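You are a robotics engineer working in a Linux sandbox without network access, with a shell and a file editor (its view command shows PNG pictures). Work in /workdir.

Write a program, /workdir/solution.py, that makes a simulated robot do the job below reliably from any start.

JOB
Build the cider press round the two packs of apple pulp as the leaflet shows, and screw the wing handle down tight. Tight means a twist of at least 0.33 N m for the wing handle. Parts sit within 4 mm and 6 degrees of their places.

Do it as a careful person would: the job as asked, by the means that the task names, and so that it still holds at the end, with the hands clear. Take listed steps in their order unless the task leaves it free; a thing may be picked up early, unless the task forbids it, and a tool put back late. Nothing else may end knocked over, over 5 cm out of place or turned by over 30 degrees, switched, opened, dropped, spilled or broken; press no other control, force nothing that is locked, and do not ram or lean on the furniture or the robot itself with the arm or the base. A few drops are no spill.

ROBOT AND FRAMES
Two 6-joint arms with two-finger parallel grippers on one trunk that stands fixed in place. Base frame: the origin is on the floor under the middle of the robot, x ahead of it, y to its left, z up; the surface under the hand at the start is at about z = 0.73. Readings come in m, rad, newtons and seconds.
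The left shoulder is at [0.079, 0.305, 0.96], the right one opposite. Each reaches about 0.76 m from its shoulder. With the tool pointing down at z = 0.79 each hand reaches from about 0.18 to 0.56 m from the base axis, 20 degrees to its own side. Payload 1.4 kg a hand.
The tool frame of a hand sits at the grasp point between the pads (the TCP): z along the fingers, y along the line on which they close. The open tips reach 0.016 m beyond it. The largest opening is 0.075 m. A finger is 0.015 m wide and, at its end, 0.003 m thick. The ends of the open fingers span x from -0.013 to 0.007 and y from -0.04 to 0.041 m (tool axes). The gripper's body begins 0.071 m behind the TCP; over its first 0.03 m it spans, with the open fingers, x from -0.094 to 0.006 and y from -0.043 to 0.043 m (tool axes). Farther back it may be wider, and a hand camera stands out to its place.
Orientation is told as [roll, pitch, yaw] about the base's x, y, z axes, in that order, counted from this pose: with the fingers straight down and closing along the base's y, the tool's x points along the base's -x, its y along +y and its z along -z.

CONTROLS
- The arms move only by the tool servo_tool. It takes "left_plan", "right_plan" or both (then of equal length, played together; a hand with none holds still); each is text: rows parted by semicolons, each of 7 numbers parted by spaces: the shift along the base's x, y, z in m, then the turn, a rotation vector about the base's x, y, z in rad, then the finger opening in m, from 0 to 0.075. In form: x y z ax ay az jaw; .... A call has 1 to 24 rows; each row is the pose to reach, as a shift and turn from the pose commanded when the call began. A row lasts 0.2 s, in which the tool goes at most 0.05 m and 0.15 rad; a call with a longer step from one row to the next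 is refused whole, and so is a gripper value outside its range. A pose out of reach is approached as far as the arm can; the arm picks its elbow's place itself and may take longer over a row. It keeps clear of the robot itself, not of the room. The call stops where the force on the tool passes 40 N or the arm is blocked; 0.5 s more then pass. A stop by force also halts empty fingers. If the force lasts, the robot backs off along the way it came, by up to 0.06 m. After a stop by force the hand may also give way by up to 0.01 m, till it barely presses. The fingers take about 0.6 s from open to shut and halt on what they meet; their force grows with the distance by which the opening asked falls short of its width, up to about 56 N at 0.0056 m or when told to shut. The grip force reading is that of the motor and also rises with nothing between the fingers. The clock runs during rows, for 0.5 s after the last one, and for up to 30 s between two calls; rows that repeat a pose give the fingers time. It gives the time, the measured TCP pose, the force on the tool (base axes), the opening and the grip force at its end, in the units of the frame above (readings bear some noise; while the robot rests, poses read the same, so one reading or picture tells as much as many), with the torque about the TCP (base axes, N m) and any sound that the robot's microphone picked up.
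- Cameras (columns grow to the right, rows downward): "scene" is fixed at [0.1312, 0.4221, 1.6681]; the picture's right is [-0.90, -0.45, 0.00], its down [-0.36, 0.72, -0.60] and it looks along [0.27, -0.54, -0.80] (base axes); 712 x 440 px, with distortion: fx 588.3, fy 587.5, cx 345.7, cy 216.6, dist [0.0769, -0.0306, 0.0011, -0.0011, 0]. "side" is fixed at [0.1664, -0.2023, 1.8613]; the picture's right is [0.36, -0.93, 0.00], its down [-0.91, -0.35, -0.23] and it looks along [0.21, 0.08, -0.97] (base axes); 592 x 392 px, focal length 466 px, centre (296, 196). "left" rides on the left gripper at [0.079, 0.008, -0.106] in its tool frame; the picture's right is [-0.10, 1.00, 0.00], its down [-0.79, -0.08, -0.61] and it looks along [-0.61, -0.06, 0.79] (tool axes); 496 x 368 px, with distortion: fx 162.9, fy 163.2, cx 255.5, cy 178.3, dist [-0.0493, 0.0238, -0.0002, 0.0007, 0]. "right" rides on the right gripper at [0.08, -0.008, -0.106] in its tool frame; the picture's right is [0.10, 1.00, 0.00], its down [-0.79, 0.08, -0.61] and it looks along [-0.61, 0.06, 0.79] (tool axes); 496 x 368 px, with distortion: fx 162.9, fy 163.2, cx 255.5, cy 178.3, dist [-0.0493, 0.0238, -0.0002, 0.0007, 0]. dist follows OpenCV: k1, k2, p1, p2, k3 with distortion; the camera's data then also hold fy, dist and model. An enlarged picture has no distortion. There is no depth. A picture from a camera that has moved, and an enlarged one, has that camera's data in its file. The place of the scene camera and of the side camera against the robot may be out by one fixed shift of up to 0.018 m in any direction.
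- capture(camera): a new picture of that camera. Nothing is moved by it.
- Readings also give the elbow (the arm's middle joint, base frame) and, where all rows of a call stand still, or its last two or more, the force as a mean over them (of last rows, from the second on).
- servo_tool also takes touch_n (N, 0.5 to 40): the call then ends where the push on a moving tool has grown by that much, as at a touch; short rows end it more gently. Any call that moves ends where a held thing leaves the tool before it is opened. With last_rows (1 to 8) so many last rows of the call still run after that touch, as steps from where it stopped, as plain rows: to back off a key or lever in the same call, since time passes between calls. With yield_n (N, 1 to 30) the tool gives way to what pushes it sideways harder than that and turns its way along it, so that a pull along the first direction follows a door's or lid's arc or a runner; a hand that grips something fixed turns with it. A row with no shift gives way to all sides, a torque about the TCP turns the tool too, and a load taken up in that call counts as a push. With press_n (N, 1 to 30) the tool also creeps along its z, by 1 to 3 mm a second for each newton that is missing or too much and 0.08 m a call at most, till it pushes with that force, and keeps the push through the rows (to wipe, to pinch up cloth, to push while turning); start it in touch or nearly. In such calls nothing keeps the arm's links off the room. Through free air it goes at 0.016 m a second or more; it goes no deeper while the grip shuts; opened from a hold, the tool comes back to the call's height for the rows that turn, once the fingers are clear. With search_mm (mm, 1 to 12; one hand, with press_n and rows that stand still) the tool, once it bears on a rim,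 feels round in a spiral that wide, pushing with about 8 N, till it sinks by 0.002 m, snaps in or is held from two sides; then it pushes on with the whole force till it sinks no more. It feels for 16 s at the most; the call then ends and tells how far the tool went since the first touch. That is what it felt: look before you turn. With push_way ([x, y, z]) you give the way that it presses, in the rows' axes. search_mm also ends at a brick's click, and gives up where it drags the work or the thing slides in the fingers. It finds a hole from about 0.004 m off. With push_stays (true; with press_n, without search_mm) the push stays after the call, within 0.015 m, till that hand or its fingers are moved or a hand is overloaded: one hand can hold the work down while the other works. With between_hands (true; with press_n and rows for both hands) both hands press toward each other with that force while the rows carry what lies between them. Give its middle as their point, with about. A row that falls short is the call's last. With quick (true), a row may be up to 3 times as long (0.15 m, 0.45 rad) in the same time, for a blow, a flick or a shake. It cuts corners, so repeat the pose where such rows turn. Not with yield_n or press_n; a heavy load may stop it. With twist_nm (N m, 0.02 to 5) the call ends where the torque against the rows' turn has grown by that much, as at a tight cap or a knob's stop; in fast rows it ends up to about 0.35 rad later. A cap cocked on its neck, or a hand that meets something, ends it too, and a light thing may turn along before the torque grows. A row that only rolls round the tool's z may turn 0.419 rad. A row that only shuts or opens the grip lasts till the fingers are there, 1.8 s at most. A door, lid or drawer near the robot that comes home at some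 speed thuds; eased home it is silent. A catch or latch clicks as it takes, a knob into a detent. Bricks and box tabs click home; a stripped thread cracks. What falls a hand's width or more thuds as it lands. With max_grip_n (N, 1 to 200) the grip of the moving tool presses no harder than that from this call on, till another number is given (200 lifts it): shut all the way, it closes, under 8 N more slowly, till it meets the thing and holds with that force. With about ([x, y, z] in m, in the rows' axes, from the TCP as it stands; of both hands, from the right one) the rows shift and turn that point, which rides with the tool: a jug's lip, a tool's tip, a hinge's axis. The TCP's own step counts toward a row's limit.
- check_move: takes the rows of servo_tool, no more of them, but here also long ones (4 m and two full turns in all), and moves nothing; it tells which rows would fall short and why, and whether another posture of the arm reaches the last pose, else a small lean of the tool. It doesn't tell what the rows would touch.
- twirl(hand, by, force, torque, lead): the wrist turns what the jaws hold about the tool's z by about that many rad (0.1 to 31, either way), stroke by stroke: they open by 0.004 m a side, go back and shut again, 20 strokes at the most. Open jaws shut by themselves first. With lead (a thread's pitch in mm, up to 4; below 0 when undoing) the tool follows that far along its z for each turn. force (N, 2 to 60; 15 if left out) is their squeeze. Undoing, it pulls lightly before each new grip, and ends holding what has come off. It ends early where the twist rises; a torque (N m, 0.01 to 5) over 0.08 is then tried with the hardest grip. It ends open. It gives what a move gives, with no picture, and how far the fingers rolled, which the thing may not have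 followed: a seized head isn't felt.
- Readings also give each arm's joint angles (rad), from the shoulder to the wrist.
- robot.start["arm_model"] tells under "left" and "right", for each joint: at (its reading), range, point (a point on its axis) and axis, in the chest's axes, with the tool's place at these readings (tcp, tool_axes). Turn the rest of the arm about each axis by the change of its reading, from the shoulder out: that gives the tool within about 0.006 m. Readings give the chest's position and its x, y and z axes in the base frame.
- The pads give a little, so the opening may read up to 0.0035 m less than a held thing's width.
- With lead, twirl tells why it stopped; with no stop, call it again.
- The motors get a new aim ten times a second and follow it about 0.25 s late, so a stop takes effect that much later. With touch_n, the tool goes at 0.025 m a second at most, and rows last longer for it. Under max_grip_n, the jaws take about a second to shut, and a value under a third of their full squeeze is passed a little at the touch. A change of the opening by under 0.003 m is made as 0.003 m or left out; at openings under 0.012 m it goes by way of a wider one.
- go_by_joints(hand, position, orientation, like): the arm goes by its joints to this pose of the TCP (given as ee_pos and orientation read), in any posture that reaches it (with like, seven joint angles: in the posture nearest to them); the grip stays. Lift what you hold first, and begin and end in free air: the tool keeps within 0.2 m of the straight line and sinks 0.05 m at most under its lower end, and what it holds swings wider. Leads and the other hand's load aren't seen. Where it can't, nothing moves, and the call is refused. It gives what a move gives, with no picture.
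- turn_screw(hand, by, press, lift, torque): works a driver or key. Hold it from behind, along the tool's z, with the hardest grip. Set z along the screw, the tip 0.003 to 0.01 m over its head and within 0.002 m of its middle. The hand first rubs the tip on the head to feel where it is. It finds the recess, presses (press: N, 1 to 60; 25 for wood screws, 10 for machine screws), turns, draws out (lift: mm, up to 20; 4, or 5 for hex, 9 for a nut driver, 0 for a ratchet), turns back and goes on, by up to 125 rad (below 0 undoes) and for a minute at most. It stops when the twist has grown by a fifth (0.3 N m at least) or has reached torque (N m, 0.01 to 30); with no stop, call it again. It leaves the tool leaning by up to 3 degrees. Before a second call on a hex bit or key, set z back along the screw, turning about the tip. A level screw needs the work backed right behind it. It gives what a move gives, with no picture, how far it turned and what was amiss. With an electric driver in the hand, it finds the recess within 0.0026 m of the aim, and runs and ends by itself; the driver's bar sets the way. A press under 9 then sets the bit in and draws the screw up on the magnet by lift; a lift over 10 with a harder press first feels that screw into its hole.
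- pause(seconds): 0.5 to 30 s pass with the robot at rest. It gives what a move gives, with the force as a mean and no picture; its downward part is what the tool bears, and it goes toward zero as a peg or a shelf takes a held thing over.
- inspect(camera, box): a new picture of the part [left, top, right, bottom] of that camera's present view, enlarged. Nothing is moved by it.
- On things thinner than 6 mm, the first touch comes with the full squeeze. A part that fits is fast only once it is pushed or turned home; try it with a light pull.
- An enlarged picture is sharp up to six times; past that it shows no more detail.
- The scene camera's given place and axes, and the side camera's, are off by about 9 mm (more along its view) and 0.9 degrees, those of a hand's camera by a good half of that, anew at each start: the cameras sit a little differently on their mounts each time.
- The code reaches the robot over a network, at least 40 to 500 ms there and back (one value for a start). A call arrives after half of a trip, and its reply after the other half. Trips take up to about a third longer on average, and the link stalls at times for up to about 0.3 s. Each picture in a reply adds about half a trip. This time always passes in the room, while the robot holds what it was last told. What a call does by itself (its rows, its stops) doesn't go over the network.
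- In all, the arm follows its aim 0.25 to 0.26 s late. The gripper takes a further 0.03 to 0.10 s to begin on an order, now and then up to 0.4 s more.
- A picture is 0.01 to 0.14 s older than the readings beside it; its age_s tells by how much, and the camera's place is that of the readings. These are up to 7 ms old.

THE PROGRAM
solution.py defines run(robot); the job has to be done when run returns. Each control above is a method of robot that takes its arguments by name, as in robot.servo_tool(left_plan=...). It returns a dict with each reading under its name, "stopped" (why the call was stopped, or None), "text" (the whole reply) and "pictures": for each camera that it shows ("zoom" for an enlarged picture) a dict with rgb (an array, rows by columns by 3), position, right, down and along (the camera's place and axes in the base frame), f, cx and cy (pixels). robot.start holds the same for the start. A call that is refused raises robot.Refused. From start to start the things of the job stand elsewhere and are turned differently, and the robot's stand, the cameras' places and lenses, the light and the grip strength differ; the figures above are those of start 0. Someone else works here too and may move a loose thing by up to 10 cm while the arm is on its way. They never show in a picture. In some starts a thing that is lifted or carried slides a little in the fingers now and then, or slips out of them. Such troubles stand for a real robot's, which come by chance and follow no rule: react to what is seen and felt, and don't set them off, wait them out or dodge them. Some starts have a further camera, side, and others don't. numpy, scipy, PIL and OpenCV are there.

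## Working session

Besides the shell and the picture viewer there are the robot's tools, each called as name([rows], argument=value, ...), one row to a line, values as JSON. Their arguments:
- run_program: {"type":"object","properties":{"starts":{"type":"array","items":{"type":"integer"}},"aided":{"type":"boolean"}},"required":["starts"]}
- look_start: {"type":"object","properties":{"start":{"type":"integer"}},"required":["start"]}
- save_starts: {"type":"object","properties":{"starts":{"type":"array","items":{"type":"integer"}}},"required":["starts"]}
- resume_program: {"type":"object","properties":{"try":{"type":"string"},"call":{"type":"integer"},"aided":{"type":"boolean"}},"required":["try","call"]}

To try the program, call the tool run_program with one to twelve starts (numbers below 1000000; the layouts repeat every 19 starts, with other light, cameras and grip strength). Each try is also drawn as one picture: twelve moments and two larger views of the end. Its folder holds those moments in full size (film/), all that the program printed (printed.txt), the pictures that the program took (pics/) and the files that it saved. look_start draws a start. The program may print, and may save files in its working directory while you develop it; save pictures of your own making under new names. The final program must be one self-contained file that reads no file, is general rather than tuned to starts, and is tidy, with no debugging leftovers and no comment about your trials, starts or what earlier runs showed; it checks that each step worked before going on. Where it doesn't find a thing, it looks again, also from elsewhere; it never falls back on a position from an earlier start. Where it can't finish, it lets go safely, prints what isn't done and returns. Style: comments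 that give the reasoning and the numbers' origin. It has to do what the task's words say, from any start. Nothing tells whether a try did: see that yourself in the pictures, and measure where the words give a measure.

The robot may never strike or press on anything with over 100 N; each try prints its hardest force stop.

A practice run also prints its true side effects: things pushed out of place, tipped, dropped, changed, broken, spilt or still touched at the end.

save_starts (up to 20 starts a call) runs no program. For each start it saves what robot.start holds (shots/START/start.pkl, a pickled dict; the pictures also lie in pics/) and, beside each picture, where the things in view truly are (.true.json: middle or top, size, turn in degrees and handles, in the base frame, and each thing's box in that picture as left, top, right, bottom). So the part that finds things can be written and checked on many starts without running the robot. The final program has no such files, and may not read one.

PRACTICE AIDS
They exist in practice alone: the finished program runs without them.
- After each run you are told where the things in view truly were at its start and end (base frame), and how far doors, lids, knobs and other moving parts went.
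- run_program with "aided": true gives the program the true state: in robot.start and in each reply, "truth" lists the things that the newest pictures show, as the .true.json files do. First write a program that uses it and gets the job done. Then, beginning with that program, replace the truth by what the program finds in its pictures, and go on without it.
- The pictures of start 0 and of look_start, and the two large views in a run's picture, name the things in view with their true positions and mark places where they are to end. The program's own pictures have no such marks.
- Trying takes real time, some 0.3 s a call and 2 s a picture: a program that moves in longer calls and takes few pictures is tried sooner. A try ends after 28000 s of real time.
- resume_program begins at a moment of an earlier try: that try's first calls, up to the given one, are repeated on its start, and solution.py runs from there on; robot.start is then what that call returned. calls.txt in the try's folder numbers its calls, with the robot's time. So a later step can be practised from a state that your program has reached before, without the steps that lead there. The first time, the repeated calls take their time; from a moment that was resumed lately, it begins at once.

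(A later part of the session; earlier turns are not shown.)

```bash
cd /workdir && cat src/l_plan.py
```

```text
# ------------------------------------------------------------------ planning
STRETCH = 0.25    # rad of reserve; with less, the arm is so nearly stretched that it pushes hard for a small error


class Seat:
    """Where a part belongs, as a pose in the pan's frame.

    `entry` is the height over that pose at which the part meets what guides it,
    and `drops` are the heights from which it may be let go.
    """

    def __init__(self, name, z, entry, drops, yaw=0.0, out=0.0):
        self.name, self.entry, self.drops = name, entry, drops
        self.local = pose(rz(yaw), rz(yaw) @ [out, 0, z])
        # It arrives over its place, and a little farther out if it has to stand beside something.
        self.aside = 0.012 * self.local[:3, 0] * (name in ("pack", "stave", "plate"))
        self.rise = 0.014 + (SPINDLE_TOP - z if name == "hoop" else entry)


def leaflet_steps():
    """The seats of the leaflet's steps 2 to 8. Heights follow from stacking the parts on the pan's floor."""
    walls, hoop, plates = SLOT_TOP - PAN_FLOOR, PAN_FLOOR + STAVE[2] - HOOP_LIP, PAN_FLOOR + PACK_H
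    block = plates + PLATE_H
    collar = block + BLOCK_H
    return [[Seat("pack", PAN_FLOOR, walls, [0.001, 0.005], a) for a in (0, math.pi)],
            [Seat("stave", PAN_FLOOR, walls, [0.001, 0.005, 0.009], (k + 0.5) * math.pi / 4, SLOT_R) for k in range(8)],
            [Seat("hoop", hoop, HOOP_LIP, [0.001, 0.005])],
            [Seat("plate", plates, hoop + 0.018 - plates, [0.001, 0.006, 0.012], a) for a in (0, math.pi)],
            [Seat("block", block, SPINDLE_TOP - block, [0.001, 0.008, 0.016])],
            [Seat("collar", collar, SPINDLE_TOP - collar, [0.001, 0.008, 0.016])],
            [Seat("wing", SPINDLE_TOP - 0.005, 0.005, [0.0])]]


def tightness(gaps):
    """The cost of passing that close to something; the hands are known to about a millimetre."""
    return np.where(gaps > 0.001, 2 * (1 - gaps / 0.008) ** 2, np.inf)


class Station:
    """A place where a part is taken or left, and what each arm's grips cost there.

    The part has the pose `local` in `base` (None: the base frame), or any of its
    `turns` from there. It comes and goes by way of the shift `lift`, and may be
    let go from the heights `drops`. At first only the arm's reach is reckoned
    with; `examine` then tells what the obstacles leave.
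    """

    def __init__(self, thing, base, local, obstacles, lift, drops=(0.0,), tolls=0.0, turns=None, seat=None):
        self.thing, self.base, self.local, self.seat = thing, base, local, seat
        self.obstacles, self.lift, self.drops = obstacles, lift, drops
        self.turns = thing.kind.turns if turns is None else turns
        self.tolls = np.broadcast_to(tolls, len(self.turns))
        self.tools, self.widths, self.tables, self.ways = thing.kind.tools, thing.kind.widths, {}, {}

    def as_held(self, arm):
        """The call of an arm that has the part in its fingers already; None if that grip won't do here."""
        station = copy.copy(self)
        station.tools, station.widths = inv(self.thing.local)[None], np.array([arm.opening + 0.001])
        station.tables, station.ways = {}, {}
        station.examine(arm)
        return Call(station, arm, 0) if np.isfinite(station.costs(arm)[0]) else None

    @property
    def T(self):
        return self.base.T @ self.local if self.base else self.local

    def table(self, arm):
        """The costs [turn, grip]."""
        if arm not in self.tables:
            tools = (self.T @ self.turns)[:, None] @ self.tools
            reserve = np.minimum(arm.solve(tools)[1], arm.solve(shifted(tools, self.lift))[1])
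            reserve[tools[..., 2, 2] > 0.3] = 0
            costs = 2 * np.maximum(1 - reserve / 0.35, 0) ** 2 + self.tolls[:, None]
            self.tables[arm] = np.where(reserve > 0.05, costs, np.inf)
        return self.tables[arm]

    def costs(self, arm):
        # The obstacles are likely to add something.
        return self.table(arm).min(0) + 0.4 * (arm not in self.ways)

    def examine(self, arm):
        """Find for each grip the best opening, height of release and way off, and what they cost."""
        table = self.table(arm)
        turn, grip = np.nonzero(np.isfinite(table))
        tools, widths = self.T @ self.turns[turn] @ self.tools[grip], self.widths[grip]

        def cost_of(rows, shifts, openings, part_stays=True):
            costs, parts = np.zeros(len(rows)), self.T @ self.turns[turn[rows]]
            for shift in shifts:
                q, reserve = arm.solve(shifted(tools[rows], shift))
                costs[reserve < 0.03] = np.inf
                if (left := np.isfinite(costs)).any():
                    gaps = arm.room(q[left], openings[left], self.obstacles, 0.008)
                    for shape, poses in hand_bodies(arm.tool_at(q[left]), openings[left]) * part_stays:
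                        gaps = np.minimum(gaps, clearance(shape, poses, self.thing.shape, parts[left], 0.008))
                    costs[left] = np.maximum(costs[left], tightness(gaps))
            return costs

        best, drop, opening = np.full(len(grip), np.inf), np.zeros(len(grip)), widths.copy()
        rows = np.arange(len(grip))
        rows = rows[np.isfinite(cost_of(rows, [self.drops[-1] * UP], widths + 0.007))]
        for height, (spare, extra) in itertools.product(self.drops, ((0.022, 0), (0.013, 0.1), (0.007, 0.2))):
            todo = rows[best[rows] > extra + 60 * height]
            wide = np.minimum(widths[todo] + spare, 0.075)
            costs = cost_of(todo, [height * UP], wide) + extra + 60 * height
            better = costs < best[todo]
            best[todo[better]], drop[todo[better]], opening[todo[better]] = costs[better], height, wide[better]
        best[rows] += 0.5 * cost_of(rows, [self.lift[2] * UP / 2, self.lift], widths[rows], False)
        # Open fingers come and go along themselves, or from above.
        passage, off = np.full(len(grip), np.inf), np.zeros((len(grip), 3))
        for extra, way in ((0, -0.05 * tools[:, :3, 2]), (0.15, np.tile(0.045 * UP, (len(grip), 1)))):
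            todo = np.nonzero(np.isfinite(best) & (passage > extra))[0]
            low = drop[todo, None] * UP
            costs = 0.5 * cost_of(todo, [low + s * way[todo] for s in (0.25, 0.55, 1)], opening[todo]) + extra
            better = todo[costs < passage[todo]]
            passage[todo], off[better] = np.minimum(costs, passage[todo]), way[better]
        table[turn, grip] += best + passage
        self.ways[arm] = {key: way for key, *way in zip(zip(turn, grip), drop, opening, off)}


def screwed(T, axis, angles):
    """The pose or poses T, turned down the thread round the point `axis` by each of the angles."""
    return np.array([shifted(turned(np.eye(4), -a * UP, axis), -PITCH * a / (2 * math.pi) * UP) @ T for a in angles])


class Thread(Station):
    """A place of the wing handle on the spindle; a grip is the better the farther the arm can follow it round."""

    def table(self, arm):
        if arm not in self.tables:
            table, tools = super().table(arm), (self.T @ self.turns)[:, None] @ self.tools
            free = arm.solve(screwed(tools, self.T[:3, 3], np.arange(0, 91, 15) * DEG))[1] > STRETCH
            table += np.tensordot([3, 2, 1, 0.5, 0.4, 0.2, 0.2], 1 - np.cumprod(free, 0), 1)
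        return self.tables[arm]


class Call:
    """An arm's call at a station with one of the part's grips."""

    def __init__(self, station, arm, grip):
        turn = station.table(arm)[:, grip].argmin()
        self.station, self.arm, self.turn = station, arm, station.turns[turn]
        self.grip, self.width, self.cost = station.tools[grip], station.widths[grip], station.costs(arm)[grip]
        self.drop, self.opening, self.off = station.ways[arm][turn, grip]

    @property
    def T(self):
        """The part's pose."""
        return self.station.T @ self.turn

    def tool(self, shift):
        """The tool's pose with the part, as it is held, at `shift` from its place."""
        return shifted(self.T, shift) @ inv(self.station.thing.local)

    def height(self):
        return self.station.thing.middle[2] - apply(self.T, self.station.thing.shape.middle)[2]

    def postures(self):
        """The arm's postures at the station, lifted from it, and clear of it."""
        return self.arm.solve(shifted(self.T @ self.grip, [np.zeros(3), self.station.lift, self.off, self.off + 0.05 * UP]))[0]


def lift_of(thing):
    return UP * (0.04 if thing.name == "stave" else 0.025)


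def source(cell, thing):
    """The station at which a thing now is."""
    return Station(thing, thing, np.eye(4), cell.obstacles(skip=[thing]), lift_of(thing))


def goal(cell, thing, seat, obstacles, leeway=False):
    lift = seat.rise * UP + cell.pan.T[:3, :3] @ seat.aside
    turns, tolls = None, 0.0
    if seat.name == "wing":
        return Thread(thing, cell.pan, seat.local, obstacles, lift, seat.drops, tolls, cell.kinds["collar"].turns, seat)
    if seat.name == "pack" and leeway:
        # The play round a pack allows a small turn and lean, which bring the wrist 2 cm nearer.
        leans = [(0, 0), (0, 3.5), (0, -3.5), (2, 3.5), (2, -3.5)]
        turns = np.array([turned(np.eye(4), [0, -lean * DEG, yaw * DEG], [0.025, 0, 0.06]) for lean, yaw in leans])
        tolls = [0, 1, 1, 1.5, 1.5]
    return Station(thing, cell.pan, seat.local, obstacles, lift, seat.drops, tolls, turns, seat)


def level_places(cell, kind, up, span):
    """Poses, each with its base, in which a part rests wholly on a board, or on the table between the boards."""
    shape, rest, places = kind.shape, resting(kind.shape, up), []
    corners = np.vstack([apply(board.T, board.shape.corners)[:, :2] for board in cell.boards()])
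    spots = level_grid((cell.front(), corners[:, 1].min()), corners.max(0), 0.015).reshape(-1, 2)
    for yaw in np.arange(0, span, 30):
        T = shifted(pose(rz(yaw * DEG)) @ rest, np.c_[spots, np.full(len(spots), TABLE_Z)])
        feet = apply(T, shape.points[apply(rest, shape.points)[:, 2] < 0.004])
        beyond = [(np.abs(apply(inv(board.T), feet))[..., :2] - board.shape.high[:2]).max(2) for board in cell.boards()]
        places.append((cell.pan, T[(np.min(beyond, (0, 2)) > 0.01) & (feet[..., 0].min(1) > cell.front() + 0.025)]))
        for board, out in zip(cell.boards(), beyond):
            # The wide hoop stands firmly even with a part of it over the edge.
            on = shifted(T[out.max(1) < (0.03 if kind.name == "hoop" else -0.003)], (board.T[2, 3] + BOARD - TABLE_Z) * UP)
            places.append((board, on[clearance(shape, shifted(on, 0.012 * UP), board.shape, board.T, 0.01) >= 0.01]))
    return places


def rests(cell, thing, obstacles, up=None):
    """Stations at which a part may be stood up, a stave in the rack's grooves, or left with its direction `up` upward."""
    upright = up is None
    turns, drops = (thing.kind.turns, [0.001]) if upright else (np.eye(4)[None], [0.002, 0.01, 0.025])
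    if grooved := upright and thing.name == "stave":
        rack = next(t for t in cell.boards() if t.name == "rack")
        places = [(rack, shifted(rack.T, [rack.T[:3, :3] @ [x, y, BOARD] for y in (-0.055, -0.02, 0.02, 0.055)])) for x in GROOVES]
    else:
        places = level_places(cell, thing.kind, UP if upright else up, 360 / len(turns))
    ground = [t.shape for t in cell.boards()] + [cell.fixtures[0][0]]
    stations, loose = [], [(shape, T) for shape, T in obstacles if shape not in ground]
    for base, poses in places:
        gaps = room([(thing.shape, poses)], loose, 0.03) if len(poses) else np.zeros(0)
        # The roomiest ones, some way apart.
        while len(gaps) and gaps.max() > 0.01:
            T = poses[gaps.argmax()]
            stations.append(Station(thing, base, inv(base.T) @ T, obstacles, lift_of(thing), drops, 1.2, turns))
            gaps[np.linalg.norm(poses[:, :3, 3] - T[:3, 3], axis=1) < (0.02 if grooved else 0.06)] = 0
    return stations


def cheapest(arms, starts, between, ends, stops):
    """The cheapest way from one of `starts` to one of `ends`, by up to `stops` of the stations `between`.

    Returns its cost and its legs (station, station, arm, grip).
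    """
    grips = starts[0].thing.kind.costs
    reached, best = [(0.0, [], station) for station in starts], (np.inf, [])
    for _ in range(stops + 1):
        onward = {}
        for arm in arms:
            leaving = np.array([cost + station.costs(arm) for cost, _, station in reached])
            first, held = leaving.argmin(0), leaving.min(0) + grips
            for station in between + ends:
                costs = held + station.costs(arm)
                grip = costs.argmin()
                if costs[grip] < onward.get(station, (np.inf,))[0]:
                    _, legs, before = reached[first[grip]]
                    onward[station] = costs[grip], legs + [(before, station, arm, grip)]
        best = min([best] + [onward[end] for end in ends if end in onward], key=lambda way: way[0])
        if not (reached := [(*onward[station], station) for station in between if station in onward]):
            break
    return best


def best_way(cell, things, seat):
    """The cost and the legs of the best way to bring one of the things to a seat."""
    arms, best = list(cell.arms.values()), (np.inf, [])
    # Unless it is settled which of them goes, each stays in the way.
    obstacles = cell.obstacles(skip=things * (len(things) == 1))
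    starts = [source(cell, thing) for thing in things]
    for stops in (0, 2):
        ends = [goal(cell, things[0], seat, obstacles, leeway=stops > 0)]
        between = rests(cell, things[0], obstacles) if stops else []
        for _ in range(60):
            cost, legs = cheapest(arms, starts, between, ends, stops)
            unsure = [(station, arm) for *stations, arm, _ in legs for station in stations if arm not in station.ways]
            if not unsure:
                best = cost, legs
                break
            station, arm = min(unsure, key=lambda one: one[0] in between)
            station.examine(arm)
        # Setting down costs more than this.
        if best[0] < 3.5:
            break
    return best


def plan(cell, things, seat):
    """The next leg, as two calls, on the way of one of the things to a seat."""
    _, legs = best_way(cell, things, seat)
    if not legs and len(things) > 1:
        _, legs = min((best_way(cell, [thing], seat) for thing in things), key=lambda way: way[0])
    if not legs:
        raise Trouble(f"no grip will bring a {seat.name} to its place")
    first, second, arm, grip = legs[0]
    second.thing = first.thing
    return Call(first, arm, grip), Call(second, arm, grip)


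def stave_order(cell, seats):
    """The last stave must go where there is room between all the others, and so on backward."""
    stave = next(t for t in cell.things if t.name == "stave" and not t.fitted)
    order, left = [], list(seats)
    while left:
        costs = []
        for seat in left:
            others = [(stave.shape, cell.pan.T @ other.local) for other in left if other is not seat]
            station = goal(cell, stave, seat, cell.obstacles() + others)
            for arm in cell.arms.values():
                station.examine(arm)
            costs.append(min((station.costs(arm) + stave.kind.costs).min() for arm in cell.arms.values()))
        easy = [left[k] for k in np.argsort(costs) if costs[k] <= min(costs) + 0.5]
        order, left = easy[::-1] + order, [seat for seat in left if seat not in easy]
    return order
```

```bash
cd /workdir && cat src/a_geom.py src/b_kin.py src/c_shape.py src/d_view.py
```

```text
import contextlib
import copy
import heapq
import itertools
import math

import cv2
import numpy as np
from scipy.linalg import block_diag
from scipy.spatial.transform import Rotation

UP = np.array([0.0, 0.0, 1.0])
TOOL_DOWN = np.diag([-1.0, 1.0, -1.0])    # tool axes at roll = pitch = yaw = 0
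DEG = math.pi / 180


def rot(v):
    """Rotation matrix of a rotation vector."""
    return cv2.Rodrigues(np.asarray(v, float).reshape(3, 1))[0]


def rotvec(R):
    return Rotation.from_matrix(R).as_rotvec()


def rx(a):
    return rot([a, 0, 0])


def ry(a):
    return rot([0, a, 0])


def rz(a):
    return rot([0, 0, a])


def pose(R=None, p=(0, 0, 0)):
    T = np.eye(4)
    if R is not None:
        T[:3, :3] = R
    T[:3, 3] = p
    return T


def inv(T):
    out = T.copy()
    out[..., :3, :3] = np.swapaxes(T[..., :3, :3], -1, -2)
    out[..., :3, 3] = -np.einsum("...ji,...j->...i", T[..., :3, :3], T[..., :3, 3])
    return out


def apply(T, pts):
    """Points moved by one pose, or by each of a stack of poses."""
    shift = T[:3, 3] if T.ndim == 2 else T[:, None, :3, 3]
    return np.asarray(pts, float) @ np.swapaxes(T[..., :3, :3], -1, -2) + shift


def nudged(T, twist):
    """T shifted and turned by a small twist along and about its own axes."""
    return T @ pose(rot(twist[3:]), twist[:3])


def twist_of(T):
    return np.r_[T[:3, 3], rotvec(T[:3, :3])]


def adjoint(T):
    """Carries a twist from the frame T into the outer frame."""
    A = np.zeros((6, 6))
    A[:3, :3] = A[3:, 3:] = T[:3, :3]
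    A[:3, 3:] = np.cross(T[:3, 3], T[:3, :3].T).T
    return A


def turned(T, v, about):
    """T turned by the rotation vector v (outer axes) about the point `about`."""
    R = rot(v)
    return pose(R @ T[:3, :3], R @ (T[:3, 3] - about) + about)


def blend(A, B, s):
    v = rotvec(B[:3, :3] @ A[:3, :3].T)
    return pose(rot(v * s) @ A[:3, :3], A[:3, 3] + s * (B[:3, 3] - A[:3, 3]))


def gap(A, B):
    """Shift and turn (outer axes) that lead from pose A to pose B."""
    return B[:3, 3] - A[:3, 3], rotvec(B[:3, :3] @ A[:3, :3].T)


def unit(v):
    v = np.asarray(v, float)
    return v / (np.linalg.norm(v) + 1e-12)


def norm(v):
    return float(np.linalg.norm(v))


def wrap(a, period=2 * math.pi):
    return (a + period / 2) % period - period / 2


def yaw_of(T):
    return math.atan2(T[1, 0] - T[0, 1], T[0, 0] + T[1, 1])


def tilt_of(T):
    return math.acos(min(1.0, max(-1.0, T[2, 2])))


def shifted(T, shifts):
    """Copies of the pose or poses T, moved by `shifts` (outer axes)."""
    shifts = np.asarray(shifts, float)
    out = np.broadcast_to(T, np.broadcast_shapes(T.shape[:-2], shifts.shape[:-1]) + (4, 4)).copy()
    out[..., :3, 3] += shifts
    return out




# ---------------------------------------------------------------- kinematics
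# Link lengths from robot.start["arm_model"], turned back to the posture with an
# upright upper arm and the tool straight down. Joint angles are counted from
# that posture and have the same sense on both arms: swivel, shoulder, elbow,
# wrist pitch, wrist yaw, roll.
SWIVEL_X, SWIVEL_Y, SHOULDER_OUT, SHOULDER_Z = 0.06, 0.3, 0.02, 0.96
UPPER, FORE, FORE_UP = 0.264, 0.245, 0.06
WRIST, TOOL_LEN, TOOL_OFF = 0.074, 0.1663, 0.044
FORE_LEN, FORE_ANGLE = math.hypot(FORE, FORE_UP), math.atan2(FORE_UP, FORE)
Q_LOW = np.array([-2.58, -1.535, -1.32, -3.106, -1.535, -2.059])
Q_HIGH = np.array([2.58, 2.059, 1.483, -0.035, 1.535, 2.059])
JOINT_AXES = [2, 1, 1, 1, 0, 2]
LINKS = [(SHOULDER_OUT, 0, 0), (0, 0, UPPER), (FORE, 0, FORE_UP), (0, 0, -WRIST), (0, 0, 0), (-TOOL_OFF, 0, -TOOL_LEN)]
SIDE = {"left": 1, "right": -1}


def joints_of(hand, reading):
    s, h = SIDE[hand], math.pi / 2
    a = reading
    return np.array([-s * a[0], a[1], a[3] - h, a[4] - h, s * (a[5] - h), s * a[6]])


def links(hand, q):
    """Frames [..., 7, 4, 4] of the six joints, each after its turn, and of the tool."""
    q = np.asarray(q, float)
    T = pose(None, [SWIVEL_X, SIDE[hand] * SWIVEL_Y, SHOULDER_Z])
    frames = []
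    for n, (k, link) in enumerate(zip(JOINT_AXES, LINKS)):
        i, j = (k + 1) % 3, (k + 2) % 3
        turn = np.tile(np.eye(4), q.shape[:-1] + (1, 1))
        turn[..., i, i] = turn[..., j, j] = np.cos(q[..., n])
        turn[..., j, i], turn[..., i, j] = np.sin(q[..., n]), -np.sin(q[..., n])
        frames.append(T @ turn)
        T = frames[-1] @ pose(None, link)
    return np.stack(frames + [T @ pose(TOOL_DOWN)], -3)


def fk(hand, q):
    return links(hand, q)[..., 6, :, :]


def joint_twists(hand, q):
    """The twist (base frame, about its origin) of the tool for a unit turn of each joint, as columns."""
    frames = links(hand, q)
    axes = frames[np.arange(6), :3, JOINT_AXES]
    return np.c_[np.cross(frames[:6, :3, 3], axes), axes].T


def ik(hand, T, bias=np.zeros(6)):
    """Joint angles (elbow up) for tool poses T[..., 4, 4], and the reserve of each.

    The reserve is the smallest distance to a joint's limit or to the stretched
    elbow, in rad; it is negative for a pose out of reach. The limits hold for
    the motors' readings, which are short of the true angles by `bias`.
    """
    x, z, p = T[..., :3, 0], T[..., :3, 2], T[..., :3, 3]
    w = p - TOOL_OFF * x - TOOL_LEN * z
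    dx, dy = w[..., 0] - SWIVEL_X, w[..., 1] - SIDE[hand] * SWIVEL_Y
    swivel = np.arctan2(dy, dx)
    c, s = np.cos(swivel), np.sin(swivel)
    zu, zv = c * z[..., 0] + s * z[..., 1], c * z[..., 1] - s * z[..., 0]
    pitch = np.arctan2(-zu, -z[..., 2])
    yaw = np.arcsin(np.clip(zv, -1, 1))
    u = np.hypot(dx, dy) - SHOULDER_OUT + WRIST * np.sin(pitch)
    h = w[..., 2] - SHOULDER_Z + WRIST * np.cos(pitch)
    span = np.hypot(u, h)
    bend = np.arccos(np.clip((span ** 2 - UPPER ** 2 - FORE_LEN ** 2) / (2 * UPPER * FORE_LEN), -1, 1))
    shoulder = np.arctan2(u, h) - np.arctan2(FORE_LEN * np.sin(bend), UPPER + FORE_LEN * np.cos(bend))
    elbow = bend - (math.pi / 2 - FORE_ANGLE)
    xu, xv = c * x[..., 0] + s * x[..., 1], c * x[..., 1] - s * x[..., 0]
    ahead = np.cos(pitch) * xu - np.sin(pitch) * x[..., 2]
    above = np.sin(pitch) * xu + np.cos(pitch) * x[..., 2]
    roll = np.arctan2(-(np.cos(yaw) * xv + np.sin(yaw) * above), -ahead)
    q = np.stack([swivel, shoulder, elbow, pitch - shoulder - elbow, yaw, roll], -1)
    reserve = np.minimum(q - bias - Q_LOW, Q_HIGH - q + bias).min(-1)
    reserve = np.minimum(reserve, bend - bias[2] - 0.25 - 10 * np.maximum(span - UPPER - FORE_LEN, 0))
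    # With the wrist near the swivel's axis the joints wander.
    return q, np.minimum(reserve, 4 * (np.hypot(dx, dy) - 0.09))


# -------------------------------------------------------------------- shapes
class Convex:
    """The points with normals @ x <= offsets, and within `radius` of an upright axis if given."""

    def __init__(self, normals, offsets, radius=None, centre=(0, 0)):
        self.normals, self.offsets = np.array(normals, float), np.array(offsets, float)
        self.radius, self.centre = radius, np.array(centre, float)

    def span(self, origin, rays):
        """Where the rays origin + t * rays go in and come out."""
        along = rays @ self.normals.T
        along = np.where(np.abs(along) < 1e-12, 1e-12, along)
        t = (self.offsets - self.normals @ origin) / along
        enter, leave = np.where(along < 0, t, -1e9).max(1), np.where(along > 0, t, 1e9).min(1)
        if self.radius:
            o, d = origin[:2] - self.centre, rays[:, :2]
            a, b = (d * d).sum(1) + 1e-15, d @ o
            root = np.sqrt(np.maximum(b * b - a * (o @ o - self.radius ** 2), 0))
            enter, leave = np.maximum(enter, (-b - root) / a), np.minimum(leave, (-b + root) / a)
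        return enter, leave

    def distance(self, pts):
        """Signed distance of points, a lower bound near the corners."""
        d = (pts @ self.normals.T - self.offsets).max(-1)
        if self.radius:
            d = np.maximum(d, np.linalg.norm(pts[..., :2] - self.centre, axis=-1) - self.radius)
        return d


def slab(z0, z1, radius=None, centre=(0, 0)):
    return Convex([-UP, UP], [-z0, z1], radius, centre)


def oblong(x0, x1, y0, y1, yaw=0.0):
    return np.array([[x0, y0], [x1, y0], [x1, y1], [x0, y1]]) @ rz(yaw)[:2, :2].T


def bow(radius, flat, z, facets):
    """Corners of the part of a circle beyond x = flat."""
    a = np.linspace(-1, 1, facets + 1) * math.acos(flat / radius)
    return np.c_[radius * np.cos(a), radius * np.sin(a), np.full(len(a), z)]


class Shape:
    """A part as solids (each less an optional hollow) and as samples of its edges.

    An edge sample is a row of: point, tangent, the normals of its two faces,
    the radius to which the edge is rounded, the number of its stretch, and how it
    shows: 0 always, 1 only as a contour, 2 never.
    """

    def __init__(self, step=0.002):
        self.step = step
        self.solids, self.barrels, self.edges = [], [], np.zeros((0, 15))

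    def add_edge(self, pts, tangent, n1, n2, bevel, soft=0):
        rows = np.zeros((len(pts), 15))
        rows[:, 0:3], rows[:, 3:6], rows[:, 6:9], rows[:, 9:12] = pts, tangent, n1, n2
        # Samples share a number, and so their errors, in stretches of about 20 mm.
        stretch = np.arange(len(pts)) * max(1, round(len(pts) * self.step / 0.02)) // len(pts)
        rows[:, 12], rows[:, 13], rows[:, 14] = bevel, len(self.edges) + stretch, soft
        self.edges = np.vstack([self.edges, rows])

    def line(self, a, b, n1, n2, bevel=0.0, soft=0):
        a, b = np.array(a, float), np.array(b, float)
        n = max(1, int(norm(b - a) / self.step + 0.137))
        self.add_edge(a + np.outer((np.arange(n) + 0.5) / n, b - a), unit(b - a), n1, n2, bevel, soft)

    def arc(self, radius, z, face, side=1, bevel=0.0, centre=(0, 0)):
        n = max(16, int(2 * math.pi * radius / self.step + 0.137))
        a = 2 * math.pi * (np.arange(n) + 0.5) / n
        out = np.c_[np.cos(a), np.sin(a), np.zeros(n)]
        self.add_edge(radius * out + [*centre, z], np.cross(UP, out), side * out, face * UP, bevel)

    def walls(self, outline, z0, z1, bevel=0.0, side=1, edges="tbv"):
        """Top, bottom and vertical edges of an upright prism; returns the prism."""
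        pts = np.c_[outline, np.zeros(len(outline))]
        normals = [unit(np.cross(b - a, UP)) for a, b in zip(pts, np.roll(pts, -1, 0))]
        for k, (a, b) in enumerate(zip(pts, np.roll(pts, -1, 0))):
            n, before = side * normals[k], side * normals[k - 1]
            if "t" in edges:
                self.line(a + z1 * UP, b + z1 * UP, n, UP, bevel)
            if "b" in edges:
                self.line(a + z0 * UP, b + z0 * UP, n, -UP, bevel)
            if "v" in edges:
                self.line(a + z0 * UP, a + z1 * UP, n, before, bevel)
        return Convex(normals + [-UP, UP], [n @ a for n, a in zip(normals, pts)] + [-z0, z1])

    def prism(self, outline, z0, z1, bevel=0.0, edges="tbv", hollow=None):
        self.solids.append((self.walls(outline, z0, z1, bevel, 1, edges), hollow))

    def bore(self, radius, z0, z1, bevel=0.0, edges="tb"):
        for key, z, face in (("t", z1, 1), ("b", z0, -1)):
            if key in edges:
                self.arc(radius, z, face, -1, bevel)
        return slab(z0 - 1e-4, z1 + 1e-4, radius)

    def cylinder(self, radius, z0, z1, bevel=0.0, edges="tbv", hollow=None, centre=(0, 0)):
        for key, z, face in (("t", z1, 1), ("b", z0, -1)):
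            if key in edges:
                self.arc(radius, z, face, 1, bevel, centre)
        if "v" in edges:
            self.barrels.append((radius, z0 + bevel, z1 - bevel, centre))
        self.solids.append((slab(z0, z1, radius, centre), hollow))

    def loft(self, rings, bevel=0.0, crease=0.8):
        """A convex body through rings of corners (anticlockwise about the way they are stacked).

        Edges whose faces meet at less than `crease` rad count only as contours.
        """
        rings = np.array(rings, float)
        after = np.roll(rings, -1, 1)
        sides = np.cross(after[1:] - rings[:-1], rings[1:] - after[:-1])
        sides /= np.linalg.norm(sides, axis=2, keepdims=True)
        ends = [sign * unit(np.cross(rings[k], after[k]).sum(0)) for sign, k in ((-1, 0), (1, -1))]
        for i, j in np.ndindex(rings.shape[:2]):
            below = sides[i - 1, j] if i else ends[0]
            above = sides[i, j] if i < len(sides) else ends[1]
            edges = [(after[i, j], below, above)]
            if i < len(sides):
                edges.append((rings[i + 1, j], sides[i, j], sides[i, j - 1]))
            for end, n1, n2 in edges:
                self.line(rings[i, j], end, n1, n2, bevel, n1 @ n2 > math.cos(crease))
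        normals = np.vstack([sides.reshape(-1, 3), ends])
        self.solids.append((Convex(normals, (rings.reshape(-1, 3) @ normals.T).max(0)), None))

    def done(self):
        """Work out the bounding box and the points by which contact is tested."""
        pts = [self.edges[:, :3]]
        for radius, z0, z1, centre in self.barrels:
            n = max(6, int(2 * math.pi * radius / 0.012))
            a, z = np.meshgrid(2 * math.pi * np.arange(n) / n, np.arange(z0, z1, 0.005))
            pts.append(np.c_[radius * np.cos(a.ravel()) + centre[0], radius * np.sin(a.ravel()) + centre[1], z.ravel()])
        pts = np.vstack(pts)
        self.low, self.high = pts.min(0), pts.max(0)
        self.middle, self.radius = (self.low + self.high) / 2, norm(self.high - self.low) / 2
        self.corners = np.array([np.where(k, self.high, self.low) for k in np.ndindex(2, 2, 2)])
        self.points = pts[np.unique(np.round(pts / max(0.004, self.step)), axis=0, return_index=True)[1]]
        return self

    def outline(self, eye):
        """The edge samples that face the eye: points, tangents, edge numbers, the points before rounding."""
        e = self.edges
        ray = e[:, :3] - eye
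        front1, front2 = (ray * e[:, 6:9]).sum(1) < 0, (ray * e[:, 9:12]).sum(1) < 0
        contour = front1 != front2
        # A rounded edge shows its contour, or its highlight, a little inside the sharp corner.
        middle = e[:, 6:9] + e[:, 9:12]
        out = np.where(contour[:, None], np.cross(ray, e[:, 3:6]), middle)
        out *= (np.where((out * middle).sum(1) < 0, -1, 1) / (np.linalg.norm(out, axis=1) + 1e-12))[:, None]
        inset = middle / np.maximum(1 + (e[:, 6:9] * e[:, 9:12]).sum(1), 0.3)[:, None]
        seen = (contour & (e[:, 14] < 2)) | (front1 & (e[:, 14] == 0))
        parts = [np.c_[e[:, :3] + e[:, 12:13] * (out - inset), e[:, 3:6], e[:, 13], e[:, :3]][seen]]
        for k, (radius, z0, z1, centre) in enumerate(self.barrels):
            to_eye = eye[:2] - centre
            n = max(1, int((z1 - z0) / self.step + 0.137))
            for side in (-1, 1):
                a = math.atan2(to_eye[1], to_eye[0]) + side * math.acos(min(1, radius / (norm(to_eye) + 1e-9)))
                x, y = centre[0] + radius * math.cos(a), centre[1] + radius * math.sin(a)
                rows = np.tile([x, y, 0, 0, 0, 1, -100.0 * (2 * k + 1 + (side > 0)), x, y, 0], (n, 1))
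                rows[:, 2] = rows[:, 9] = z0 + (z1 - z0) * (np.arange(n) + 0.5) / n
                parts.append(rows)
        rows = np.vstack(parts)
        return rows[:, :3], rows[:, 3:6], rows[:, 6], rows[:, 7:]

    def depth(self, origin, rays, graze=0.0):
        """First t at which each of the unit rays is inside the part for longer than `graze`."""
        first = np.full(len(rays), 1e9)
        to_middle = self.middle - origin
        near = np.nonzero(to_middle @ to_middle - (rays @ to_middle) ** 2 < self.radius ** 2)[0]
        for solid, hollow in self.solids if len(near) else ():
            enter, leave = solid.span(origin, rays[near])
            enter = np.maximum(enter, 0)
            if hollow is not None:
                h0, h1 = hollow.span(origin, rays[near])
                enter = np.where((h0 <= enter + graze) & (h1 > enter), h1, enter)
            first[near] = np.where(leave - enter > graze, np.minimum(first[near], enter), first[near])
        return first

    def distance(self, pts):
        d = np.full(pts.shape[:-1], 1e9)
        for solid, hollow in self.solids:
            ds = solid.distance(pts)
            d = np.minimum(d, ds if hollow is None else np.maximum(ds, -hollow.distance(pts)))
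        return d


def clearance(a, poses_a, b, poses_b, cap):
    """The gap between two shapes, up to `cap`, for each pair of poses [n, 4, 4] or [4, 4]."""
    a_in_b = (inv(poses_b) @ poses_a).reshape(-1, 4, 4)
    gaps = np.full(len(a_in_b), cap)
    sides = ((a, b, a_in_b), (b, a, inv(a_in_b)))
    near = np.ones(len(gaps), bool)
    for one, other, T in sides:
        box = apply(T, one.corners)
        near &= ((box.min(1) < other.high + cap) & (box.max(1) > other.low - cap)).all(1)
    near = np.nonzero(near)[0]
    for chunk in np.array_split(near, len(near) // 200 + 1) if len(near) else ():
        for one, other, T in sides:
            pts = apply(T[chunk], one.points)
            k, j = np.nonzero(((pts > other.low - cap) & (pts < other.high + cap)).all(2))
            np.minimum.at(gaps, chunk[k], other.distance(pts[k, j]))
    return gaps




# ------------------------------------------------------------------ pictures
def colour_of(rgb):
    """Brightness and two colour differences, the latter stressed: shading and wood grain change mostly the first."""
    c = np.log(cv2.GaussianBlur(rgb.astype(np.float32), (0, 0), 0.7) + 60) * 1.35
    r, g, b = c[..., 0], c[..., 1], c[..., 2]
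    return np.dstack([(r + g + b) / 3, 1.2 * (r - g), 1.2 * (g - b)])


def edge_field(colour):
    """Edge direction as a doubled-angle vector, near 1 long on clear edges; clutter averages out."""
    gx, gy = (cv2.Sobel(colour, cv2.CV_32F, *d, scale=1 / 8) for d in ((1, 0), (0, 1)))
    xx, xy, yy = (gx * gx).sum(2), (gx * gy).sum(2), (gy * gy).sum(2)
    level = xx + yy + 1.5 * cv2.GaussianBlur(xx + yy, (0, 0), 3) + 0.015 ** 2
    return np.dstack([xx - yy, 2 * xy]) / level[..., None]


class View:
    """One picture with its lens, and the edge measures taken from it."""

    def __init__(self, picture):
        self.rgb = np.ascontiguousarray(picture["rgb"])
        self.height, self.width = self.rgb.shape[:2]
        self.focal = np.array([picture["f"], picture.get("fy", picture["f"])], float)
        self.centre = np.array([picture["cx"], picture["cy"]], float)
        self.dist = np.array(picture.get("dist", np.zeros(5)), float)
        self.corner = 1.2 * ((self.centre / self.focal) ** 2).sum()
        u, _, vt = np.linalg.svd(np.c_[picture["right"], picture["down"], picture["along"]])
        self.given = pose(u @ vt, picture["position"])
        self.colour = colour_of(self.rgb)
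        self.fields = {}

    def enlarged(self, box):
        """The lens, without a picture, that an enlargement of `box` would have."""
        lens, zoom = copy.copy(self), self.width / (box[2] - box[0])
        lens.focal, lens.centre = self.focal * zoom, (self.centre - box[:2]) * zoom
        return lens

    def project(self, pts):
        """Pixels of points given in the camera's frame."""
        z = np.maximum(pts[..., 2], 1e-3)
        x, y = np.clip(pts[..., 0] / z, -4, 4), np.clip(pts[..., 1] / z, -4, 4)
        if self.dist.any():
            k1, k2, p1, p2, k3 = self.dist
            r2 = x * x + y * y
            tame = np.minimum(r2, self.corner)
            g = 1 + tame * (k1 + tame * (k2 + tame * k3))
            x, y = x * g + 2 * p1 * x * y + p2 * (r2 + 2 * x * x), y * g + p1 * (r2 + 2 * y * y) + 2 * p2 * x * y
        return np.stack([x, y], -1) * self.focal + self.centre - 0.5

    def rays(self, pixels):
        """Directions in the camera's frame (z = 1) of pixels."""
        K = np.array([[self.focal[0], 0, self.centre[0] - 0.5], [0, self.focal[1], self.centre[1] - 0.5], [0, 0, 1]])
        xy = cv2.undistortPoints(np.asarray(pixels, float).reshape(-1, 1, 2), K, self.dist).reshape(-1, 2)
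        return np.c_[xy, np.ones(len(xy))]

    def inside(self, px, margin=3):
        return ((px[..., 0] > margin) & (px[..., 0] < self.width - 1 - margin)
                & (px[..., 1] > margin) & (px[..., 1] < self.height - 1 - margin))

    def field(self, blur):
        if blur not in self.fields:
            self.fields[blur] = cv2.GaussianBlur(edge_field(self.colour), (0, 0), blur) * math.sqrt(1 + blur ** 2 / 2)
        return self.fields[blur]

    def edge_score(self, px, normals, blur):
        """How well the picture's edges at px[hypothesis, sample] run along the model's."""
        px = px.astype(np.float32)
        out = []
        for k in range(0, len(px), 20000):
            out.append(cv2.remap(self.field(blur), px[k:k + 20000], None, cv2.INTER_LINEAR))
        f = np.concatenate(out)
        nx, ny = normals[..., 0], normals[..., 1]
        return f[..., 0] * (nx * nx - ny * ny) + f[..., 1] * 2 * nx * ny

    def edges_near(self, px, normals, reach):
        """Offsets (px) and strengths (0..1) of the picture's edges along each normal."""
        steps = np.arange(-reach - 2, reach + 3, dtype=np.float32)
        line = px[:, None] + steps[None, :, None] * normals[:, None]
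        tangent = (normals[:, ::-1] * [-1, 1])[:, None]
        profile = sum(cv2.remap(self.colour, (line + t * tangent).astype(np.float32), None, cv2.INTER_LINEAR,
                                borderMode=cv2.BORDER_REPLICATE) for t in (-3, -1.5, 0, 1.5, 3)) / 5
        slope = np.linalg.norm(profile[:, 2:] - profile[:, :-2], axis=2) / 2
        before, here, after = slope[:, :-2], slope[:, 1:-1], slope[:, 2:]
        peak = (here > before) & (here >= after)
        offset = steps[2:-2] + np.clip(0.5 * (after - before) / (2 * here - before - after + 1e-9), -0.5, 0.5)
        return offset, peak * here ** 2 / (here ** 2 + 0.025 ** 2 + 0.15 * slope.max(1, keepdims=True) ** 2)
```

```bash
cd /workdir && cat src/e_parts.py src/f_belief.py
```

```text
# --------------------------------------------------------------------- parts
# All sizes are in metres and come from fitting these outlines to close pictures
# of the parts. Each part's frame has z up as it is fitted in the press, with its
# origin in the bottom face; round parts, packs and plates have it on their axis.
TABLE_Z, BOARD = 0.73, 0.008
SLOT_R, SLOT_TOP, PAN_FLOOR, SPINDLE_TOP = 0.0616, 0.047, 0.030, 0.2155
STAVE = np.array([0.011, 0.042, 0.115])
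PACK_R, PACK_FLAT, PACK_H = 0.0482, 0.0082, 0.094
HOOP_LIP, PLATE_H, BLOCK_H, COLLAR_H, WING_H = 0.015, 0.037, 0.024, 0.014, 0.030
PITCH = 0.003    # of the spindle's thread, which is right-handed
GROOVES = (np.arange(4) - 1.5) * 0.055 + 0.0325
RACK_PLACES = [(x, y, BOARD) for x in GROOVES for y in (-0.045, 0.045)]


def pan_shape():
    """The spindle is the z axis, the spout points along -x and the rib runs along y."""
    s = Shape(0.003)
    s.arc(0.1006, 0.0447, 1, -1, 0.001)
    s.cylinder(0.107, 0.0275, 0.0447, 0.001, hollow=slab(PAN_FLOOR, 1, 0.1006))
    s.cylinder(0.0059, PAN_FLOOR, SPINDLE_TOP - 0.004, edges="v")
    s.cylinder(0.0042, SPINDLE_TOP - 0.004, SPINDLE_TOP, edges="t")
    for k in range(8):
        a = (k + 0.5) * math.pi / 4
        slot = s.walls(oblong(0.0563, 0.067, -0.0211, 0.0211, a), PAN_FLOOR, SLOT_TOP + 1e-5, 0.0006, -1, "t")
        s.prism(oblong(0.0526, 0.072, -0.0246, 0.0246, a), PAN_FLOOR, SLOT_TOP, 0.0006, "t", slot)
    for a in (0, math.pi):
        s.prism(oblong(-0.0044, 0.0044, 0.007, 0.052, a), PAN_FLOOR, 0.0405, 0.0008, "t")
    gutter = s.walls(oblong(-0.14, -0.1, -0.012, 0.012), 0.026, 0.04, 0.0008, -1, "")
    s.prism(oblong(-0.1317, -0.1, -0.0157, 0.0157), 0.022, 0.038, 0.0008, "tbv", gutter)
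    for k in range(4):
        a = (k + 0.5) * math.pi / 2
        s.cylinder(0.0135, 0, 0.029, 0, "b", centre=(0.0993 * math.cos(a), 0.0993 * math.sin(a)))
    return s.done()


def box_shape(x0, x1, y0, y1, z0, z1, bevel=0.0, step=0.002):
    s = Shape(step)
    s.prism(oblong(x0, x1, y0, y1), z0, z1, bevel)
    return s.done()


def stave_shape():
    """Both ends are chamfered all round."""
    s, (thick, wide, tall) = Shape(), STAVE * [0.5, 0.5, 1]
    rings = ((0.0016, 0), (0, 0.0032), (0, tall - 0.0032), (0.0016, tall))
    s.loft([np.c_[oblong(cut - thick, thick - cut, cut - wide, wide - cut), [z] * 4] for cut, z in rings], crease=0.3)
    return s.done()


def pack_shape():
    s = Shape(0.003)
    rings = ((0.0025, 0), (0, 0.008), (0, PACK_H - 0.008), (0.0025, PACK_H))
    s.loft([bow(PACK_R - inset, PACK_FLAT + inset, z, 10) for inset, z in rings])
    return s.done()


def hoop_shape():
    """A skirt that goes round the staves, a lip that rests on them, and two tabs."""
    s = Shape(0.003)
    s.arc(0.0765, 0, -1)
    s.cylinder(0.076, 0, 0.018, 0.003, "tv", s.bore(0.0548, HOOP_LIP, 0.018, 0.0003))
    for a in (0, math.pi):
        s.prism(oblong(-0.0158, 0.0158, 0.0638, 0.0684, a), 0.018, 0.041, 0.0012)
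    return s.done()


def plate_shape():
    s = Shape()
    s.loft([bow(0.0515, 0.0078, z, 12) for z in (0, 0.0132)], 0.0003)
    s.prism(oblong(0.0212, 0.0368, -0.0298, 0.0298), 0.0132, PLATE_H, 0.001)
    return s.done()


def block_shape():
    s = Shape()
    s.prism(oblong(-0.046, 0.046, -0.018, 0.018), 0, BLOCK_H, 0.0003, hollow=s.bore(0.0069, 0, BLOCK_H))
    return s.done()


def collar_shape():
    s = Shape()
    s.cylinder(0.019, 0, COLLAR_H, 0.0007, hollow=s.bore(0.0066, 0, COLLAR_H, 0.0007))
    return s.done()


def wing_shape():
    s = Shape()
    s.cylinder(0.015, 0, WING_H, 0.0007, hollow=s.bore(0.0061, 0, WING_H, 0.0005))
    for a in (0, math.pi):
        s.prism(oblong(-0.0055, 0.0055, 0.012, 0.0485, a), 0.013, WING_H, 0.0025)
    return s.done()


def board_shape(grooves=(), staves=()):
    """A board, with grooves across x, and with staves that stand in them."""
    s = Shape(0.004)
    s.prism(oblong(-0.15, 0.15, -0.115, 0.115), 0, BOARD, 0.0005)
    for x, side in itertools.product(grooves, (-0.0109, 0.0109)):
        s.prism(oblong(x + side - 0.0046, x + side + 0.0046, -0.0795, 0.0795), BOARD, 0.0303, 0.0005, "tv")
    for x, y, z in staves:
        s.prism(oblong(-0.0055, 0.0055, -0.021, 0.021) + [x, y], z, z + STAVE[2], 0.0015, "tv")
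    return s.done()


def leaflet_shape():
    """An A3 card that leans back along x by 31 degrees, with its prop behind it."""
    s = Shape(0.012)
    s.loft([[[0.15, y, 0], [0, y, 0], [0.153, y, 0.2546]] for y in (-0.21, 0.21)])
    s.edges[s.edges[:, 0] > 0.601 * s.edges[:, 2] + 0.001, 14] = 2
    return s.done()


def finger_shape(sides, opening=0.0):
    """The fingers on the given sides (+1, -1) of the tool's y axis."""
    s = Shape()
    # In mm: z, then x of the back and of the front, then the thickness.
    layers = [(-57, -90, 10, 22), (-45, -86, 9.4, 17.8), (-35, -60, 8.7, 14.3), (-24, -37.8, 7.9, 10.3),
              (-12, -27.7, 7, 6.7), (9, -12.1, 5.5, 4.2), (16, -6, 5, 3.2)]
    for side in sides:
        rings = [np.c_[oblong(back, front, *sorted(side * (np.array([0.5, thick]) + 500 * opening))), [z] * 4] / 1000
                 for z, back, front, thick in layers]
        for pair in zip(rings, rings[1:]):
            s.loft(pair)
    # No edge shows where two layers meet, and near its root the finger is only roughly of this shape.
    x, z, level = s.edges[:, 0], s.edges[:, 2], np.abs(s.edges[:, 5]) < 0.01
    s.edges[(level & (z < 0.015)) | (z < -0.045) | ((z < -0.024) & (x < 0)), 14] = 2
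    return s.done()


def palm_shape():
    """The gripper's body and motor, in the tool's frame."""
    s = Shape(0.006)
    s.prism(oblong(-0.092, 0.008, -0.044, 0.044), -0.084, -0.057)
    s.cylinder(0.030, -0.2, -0.084, centre=(-TOOL_OFF, 0))
    return s.done()


def stalk_shape():
    """The hand's camera on its stalk, in the tool's frame."""
    s = Shape(0.006)
    s.prism(oblong(-0.02, 0.066, -0.016, 0.016), -0.125, -0.1)
    s.prism(oblong(0.064, 0.101, -0.024, 0.024), -0.131, -0.092)
    return s.done()


FINGERS, PALM, STALK = {side: finger_shape([side]) for side in (1, -1)}, palm_shape(), stalk_shape()
# Boxes round the upper arm, the forearm and the wrist, each with the joint whose frame it rides in.
LIMBS = [(1, box_shape(-0.035, 0.035, -0.045, 0.045, 0.04, UPPER + 0.04, step=0.015)),
         (2, box_shape(-0.04, FORE + 0.035, -0.04, 0.04, 0.015, FORE_UP + 0.035, step=0.015)),
         (3, box_shape(-0.04, 0.08, -0.036, 0.036, -WRIST - 0.035, 0.035, step=0.012))]

SHOULDER = Shape(0.01)
SHOULDER.cylinder(0.058, -0.085, 0.04, centre=(0.01, 0))
SHOULDER.done()
# The palm, the camera and the limbs are known less well than the fingers, and count as that much larger.
MARGINS = {PALM: 0.002, STALK: 0.003, **{shape: 0.006 for _, shape in LIMBS}}


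def hand_bodies(tool, opening):
    """Shapes and poses of the two fingers, the palm and the camera."""
    across = tool[..., :3, 1] * np.asarray(opening)[..., None] / 2
    return [(FINGERS[side], shifted(tool, side * across)) for side in FINGERS] + [(PALM, tool), (STALK, tool)]


def pinches(points, axis, width, cost=0.0, step=7.5):
    """Grips at `points` that close along the level `axis`, coming from every direction round it."""
    grips = []
    for point in np.array(points, float).reshape(-1, 3) / 1000:
        for angle in np.arange(-180, 180, step) * DEG:
            along = rot(np.multiply(axis, angle)) @ -UP
            # The middle of a pad's flat end lies 6 mm beyond the TCP.
            grips.append((pose(np.c_[np.cross(axis, along), axis, along], point - 0.006 * along), width / 1000, cost))
    return grips


class Kind:
    """A sort of part: its shape, the turns that leave it looking the same, and the ways to hold it.

    `rough` is how closely its outline follows the model.
    """

    def __init__(self, name, shape, symmetry=1, grips=(), rough=0.0003):
        self.name, self.shape, self.rough = name, shape, rough
        self.turns = np.array([pose(rz(2 * math.pi * k / symmetry)) for k in range(symmetry)])
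        if grips:
            tools, widths, costs = map(np.array, zip(*grips))
            gaps = [clearance(body, poses, shape, np.eye(4), 0.003) for body, poses in hand_bodies(tools, widths + 0.006)]
            free = np.min(gaps, 0) > 0.0015
            self.tools, self.widths, self.costs = tools[free], widths[free], costs[free]

    def mistrust(self, tool):
        """Make a grip that has failed, and those within 20 degrees of it, dearer."""
        self.costs[(self.tools[:, :3, :3] * tool[:3, :3]).sum((1, 2)) > 1 + 2 * math.cos(20 * DEG)] += 0.3


def part_kinds():
    """Points are in mm in the part's frame; a grip costs more the less firmly it holds."""
    x, y = np.eye(3)[:2]
    stave, pack, hoop, plate, block, collar, wing = ([] for _ in range(7))
    for z, cost in ((111, 1.0), (106, 0.4), (98, 0.1), (85, 0.1), (65, 0.2), (48, 0.3)):
        stave += pinches([0, 0, z], y, 42, cost + 0.3) + pinches([0, 0, z], x, 11, cost)
        stave += pinches([[0, -12, z], [0, 12, z]], x, 11, cost + 0.3, 15)
    hoop += pinches([0, 66, 32], y, 5.3) + pinches([0, 66, 32], -y, 5.3)
    for sign in (1, -1):
        for off, width, cost in ((0, 40, 0), (10, 39.7, 0.1), (17, 38.5, 0.4), (23, 37, 1.0)):
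            for side in {off, -off}:
                pack += pinches([[8.2 + width / 2, side, z] for z in (84, 74, 55)], sign * x, width, cost)
        for a in np.arange(-60, 61, 20) * DEG:
            hoop += pinches(rz(a) @ [66, 0, 13], sign * rz(a) @ x, 21, 0.8, 15)
        for off, cost in ((0, 0), (11, 0.2), (21, 0.5)):
            plate += pinches([[29, side, 28] for side in {off, -off}], sign * x, 15.6, cost)
        plate += pinches([29, 0, 28], sign * y, 59.6, 0.2)
    for off, cost in ((0, 0), (14, 0.2), (28, 0.6)):
        block += pinches([[side, 0, 15] for side in {off, -off}], y, 36, cost)
    for z, cost in ((10, 0), (12, 0.2), (14, 0.6)):
        collar += pinches([0, 0, z], y, 38, cost)
    for a in range(-40, 41, 10):
        wing += pinches([0, 0, 16], rz(a * DEG) @ x, 30, abs(a) / 50) + pinches([0, 0, 22], rz(a * DEG) @ x, 30, 0.2 + abs(a) / 50)
    wing += pinches([[0, 30, 22], [0, -30, 22]], x, 11, 0.5)
    return {kind.name: kind for kind in (
        Kind("pan", pan_shape()), Kind("leaflet", leaflet_shape(), rough=0.002),
        Kind("board", board_shape(), rough=0.0006), Kind("rack", board_shape(GROOVES), rough=0.0006),
        Kind("full rack", board_shape(GROOVES, RACK_PLACES), rough=0.0008),
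        Kind("stave", stave_shape(), 2, stave), Kind("pack", pack_shape(), 1, pack, 0.0015),
        Kind("hoop", hoop_shape(), 2, hoop), Kind("plate", plate_shape(), 1, plate),
        Kind("block", block_shape(), 2, block), Kind("collar", collar_shape(), 24, collar),
        Kind("wing", wing_shape(), 2, wing))}


# -------------------------------------------------------------------- belief
class Belief:
    """One Kalman filter over the errors of everything whose pose matters.

    Cameras, arms and things all enrol here. A picture tells how a thing lies
    against a camera; the filter shares the surprise out among them, so the arms
    and cameras get calibrated by the same looks that find the parts.
    """

    def __init__(self):
        self.cov = np.zeros((0, 0))
        self.members = []

    def enrol(self, member, spread):
        start = len(self.cov)
        self.cov = block_diag(self.cov, np.diag(np.square(spread)))
        self.members.append(member)
        return slice(start, len(self.cov))

    def retire(self, member):
        keep = np.r_[:member.slot.start, member.slot.stop:len(self.cov)]
        self.cov, size = self.cov[np.ix_(keep, keep)], len(self.cov) - len(keep)
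        place = self.members.index(member)
        del self.members[place]
        for later in self.members[place:]:
            later.slot = slice(later.slot.start - size, later.slot.stop - size)

    @contextlib.contextmanager
    def trial(self):
        """Whatever is taken in meanwhile is forgotten again."""
        cov, members, states = self.cov.copy(), list(self.members), [dict(vars(member)) for member in self.members]
        yield
        self.cov, self.members = cov, members
        for member, state in zip(members, states):
            vars(member).update(state)

    def relation(self, frame, other):
        """How the twist of `frame` against `other` (None: the base), in its own axes, hangs on the errors."""
        return adjoint(inv(frame.T)) @ (frame.jacobian() - (other.jacobian() if other else 0))

    def spread(self, frame, other):
        H = self.relation(frame, other)
        return H @ self.cov @ H.T

    def fuse(self, frame, other, seen, info, pull=np.zeros(6)):
        """Take in that `frame` lies at `seen` in `other`; info and pull are the fit's curvature and slope."""
        applied = np.zeros(len(self.cov))
        for _ in range(3):
            H = self.relation(frame, other)
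            miss = twist_of(inv(frame.T) @ (other.T if other else np.eye(4)) @ seen)
            PH = self.cov @ H.T
            gain = PH @ np.linalg.inv(np.eye(6) + info @ H @ PH)
            errors = gain @ (info @ (miss + H @ applied) + pull)
            for member in self.members:
                member.correct((errors - applied)[member.slot])
            applied = errors
        self.cov -= gain @ info @ PH.T
        self.cov = (self.cov + self.cov.T) / 2


class Frame:
    """A pose in a parent frame (None: the base), with an uncertain twist in its own axes."""

    def __init__(self, belief, parent, local, spread):
        self.belief, self.parent, self.local = belief, parent, local
        self.slot = belief.enrol(self, spread)

    @property
    def T(self):
        return self.parent.T @ self.local if self.parent else self.local

    def jacobian(self):
        J = self.parent.jacobian() if self.parent else np.zeros((6, len(self.belief.cov)))
        J[:, self.slot] += adjoint(self.T)
        return J

    def correct(self, errors):
        self.local = nudged(self.local, errors)

    def attach(self, parent):
        """From now on ride with `parent`."""
        H, cov = self.belief.relation(self, parent), self.belief.cov
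        self.local = inv(parent.T) @ self.T if parent else self.T
        self.parent = parent
        cov[self.slot] = H @ cov
        cov[:, self.slot] = cov @ H.T

    def relabel(self, turn):
        """Count the frame as turned in a way that leaves the thing looking the same."""
        A, cov = adjoint(inv(turn)), self.belief.cov
        self.local = self.local @ turn
        cov[self.slot] = A @ cov[self.slot]
        cov[:, self.slot] = cov[:, self.slot] @ A.T

    def loosen(self, spread, axes=None):
        """Allow for an unseen shift and turn along and about `axes` (its own if None)."""
        A = np.eye(6) if axes is None else adjoint(inv(self.T) @ axes)
        self.belief.cov[self.slot, self.slot] += A @ np.diag(np.square(spread)) @ A.T

    def reset(self, parent, local, spread, axes=None):
        """Forget what was known, and start anew."""
        self.parent, self.local = parent, local
        self.belief.cov[self.slot] = self.belief.cov[:, self.slot] = 0
        self.loosen(spread, axes)


def spread6(shift, turn):
    """Six spreads from one or three for the shift (mm) and for the turn (degrees)."""
    return np.r_[np.ones(3) * shift / 1000, np.ones(3) * turn * DEG]
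```

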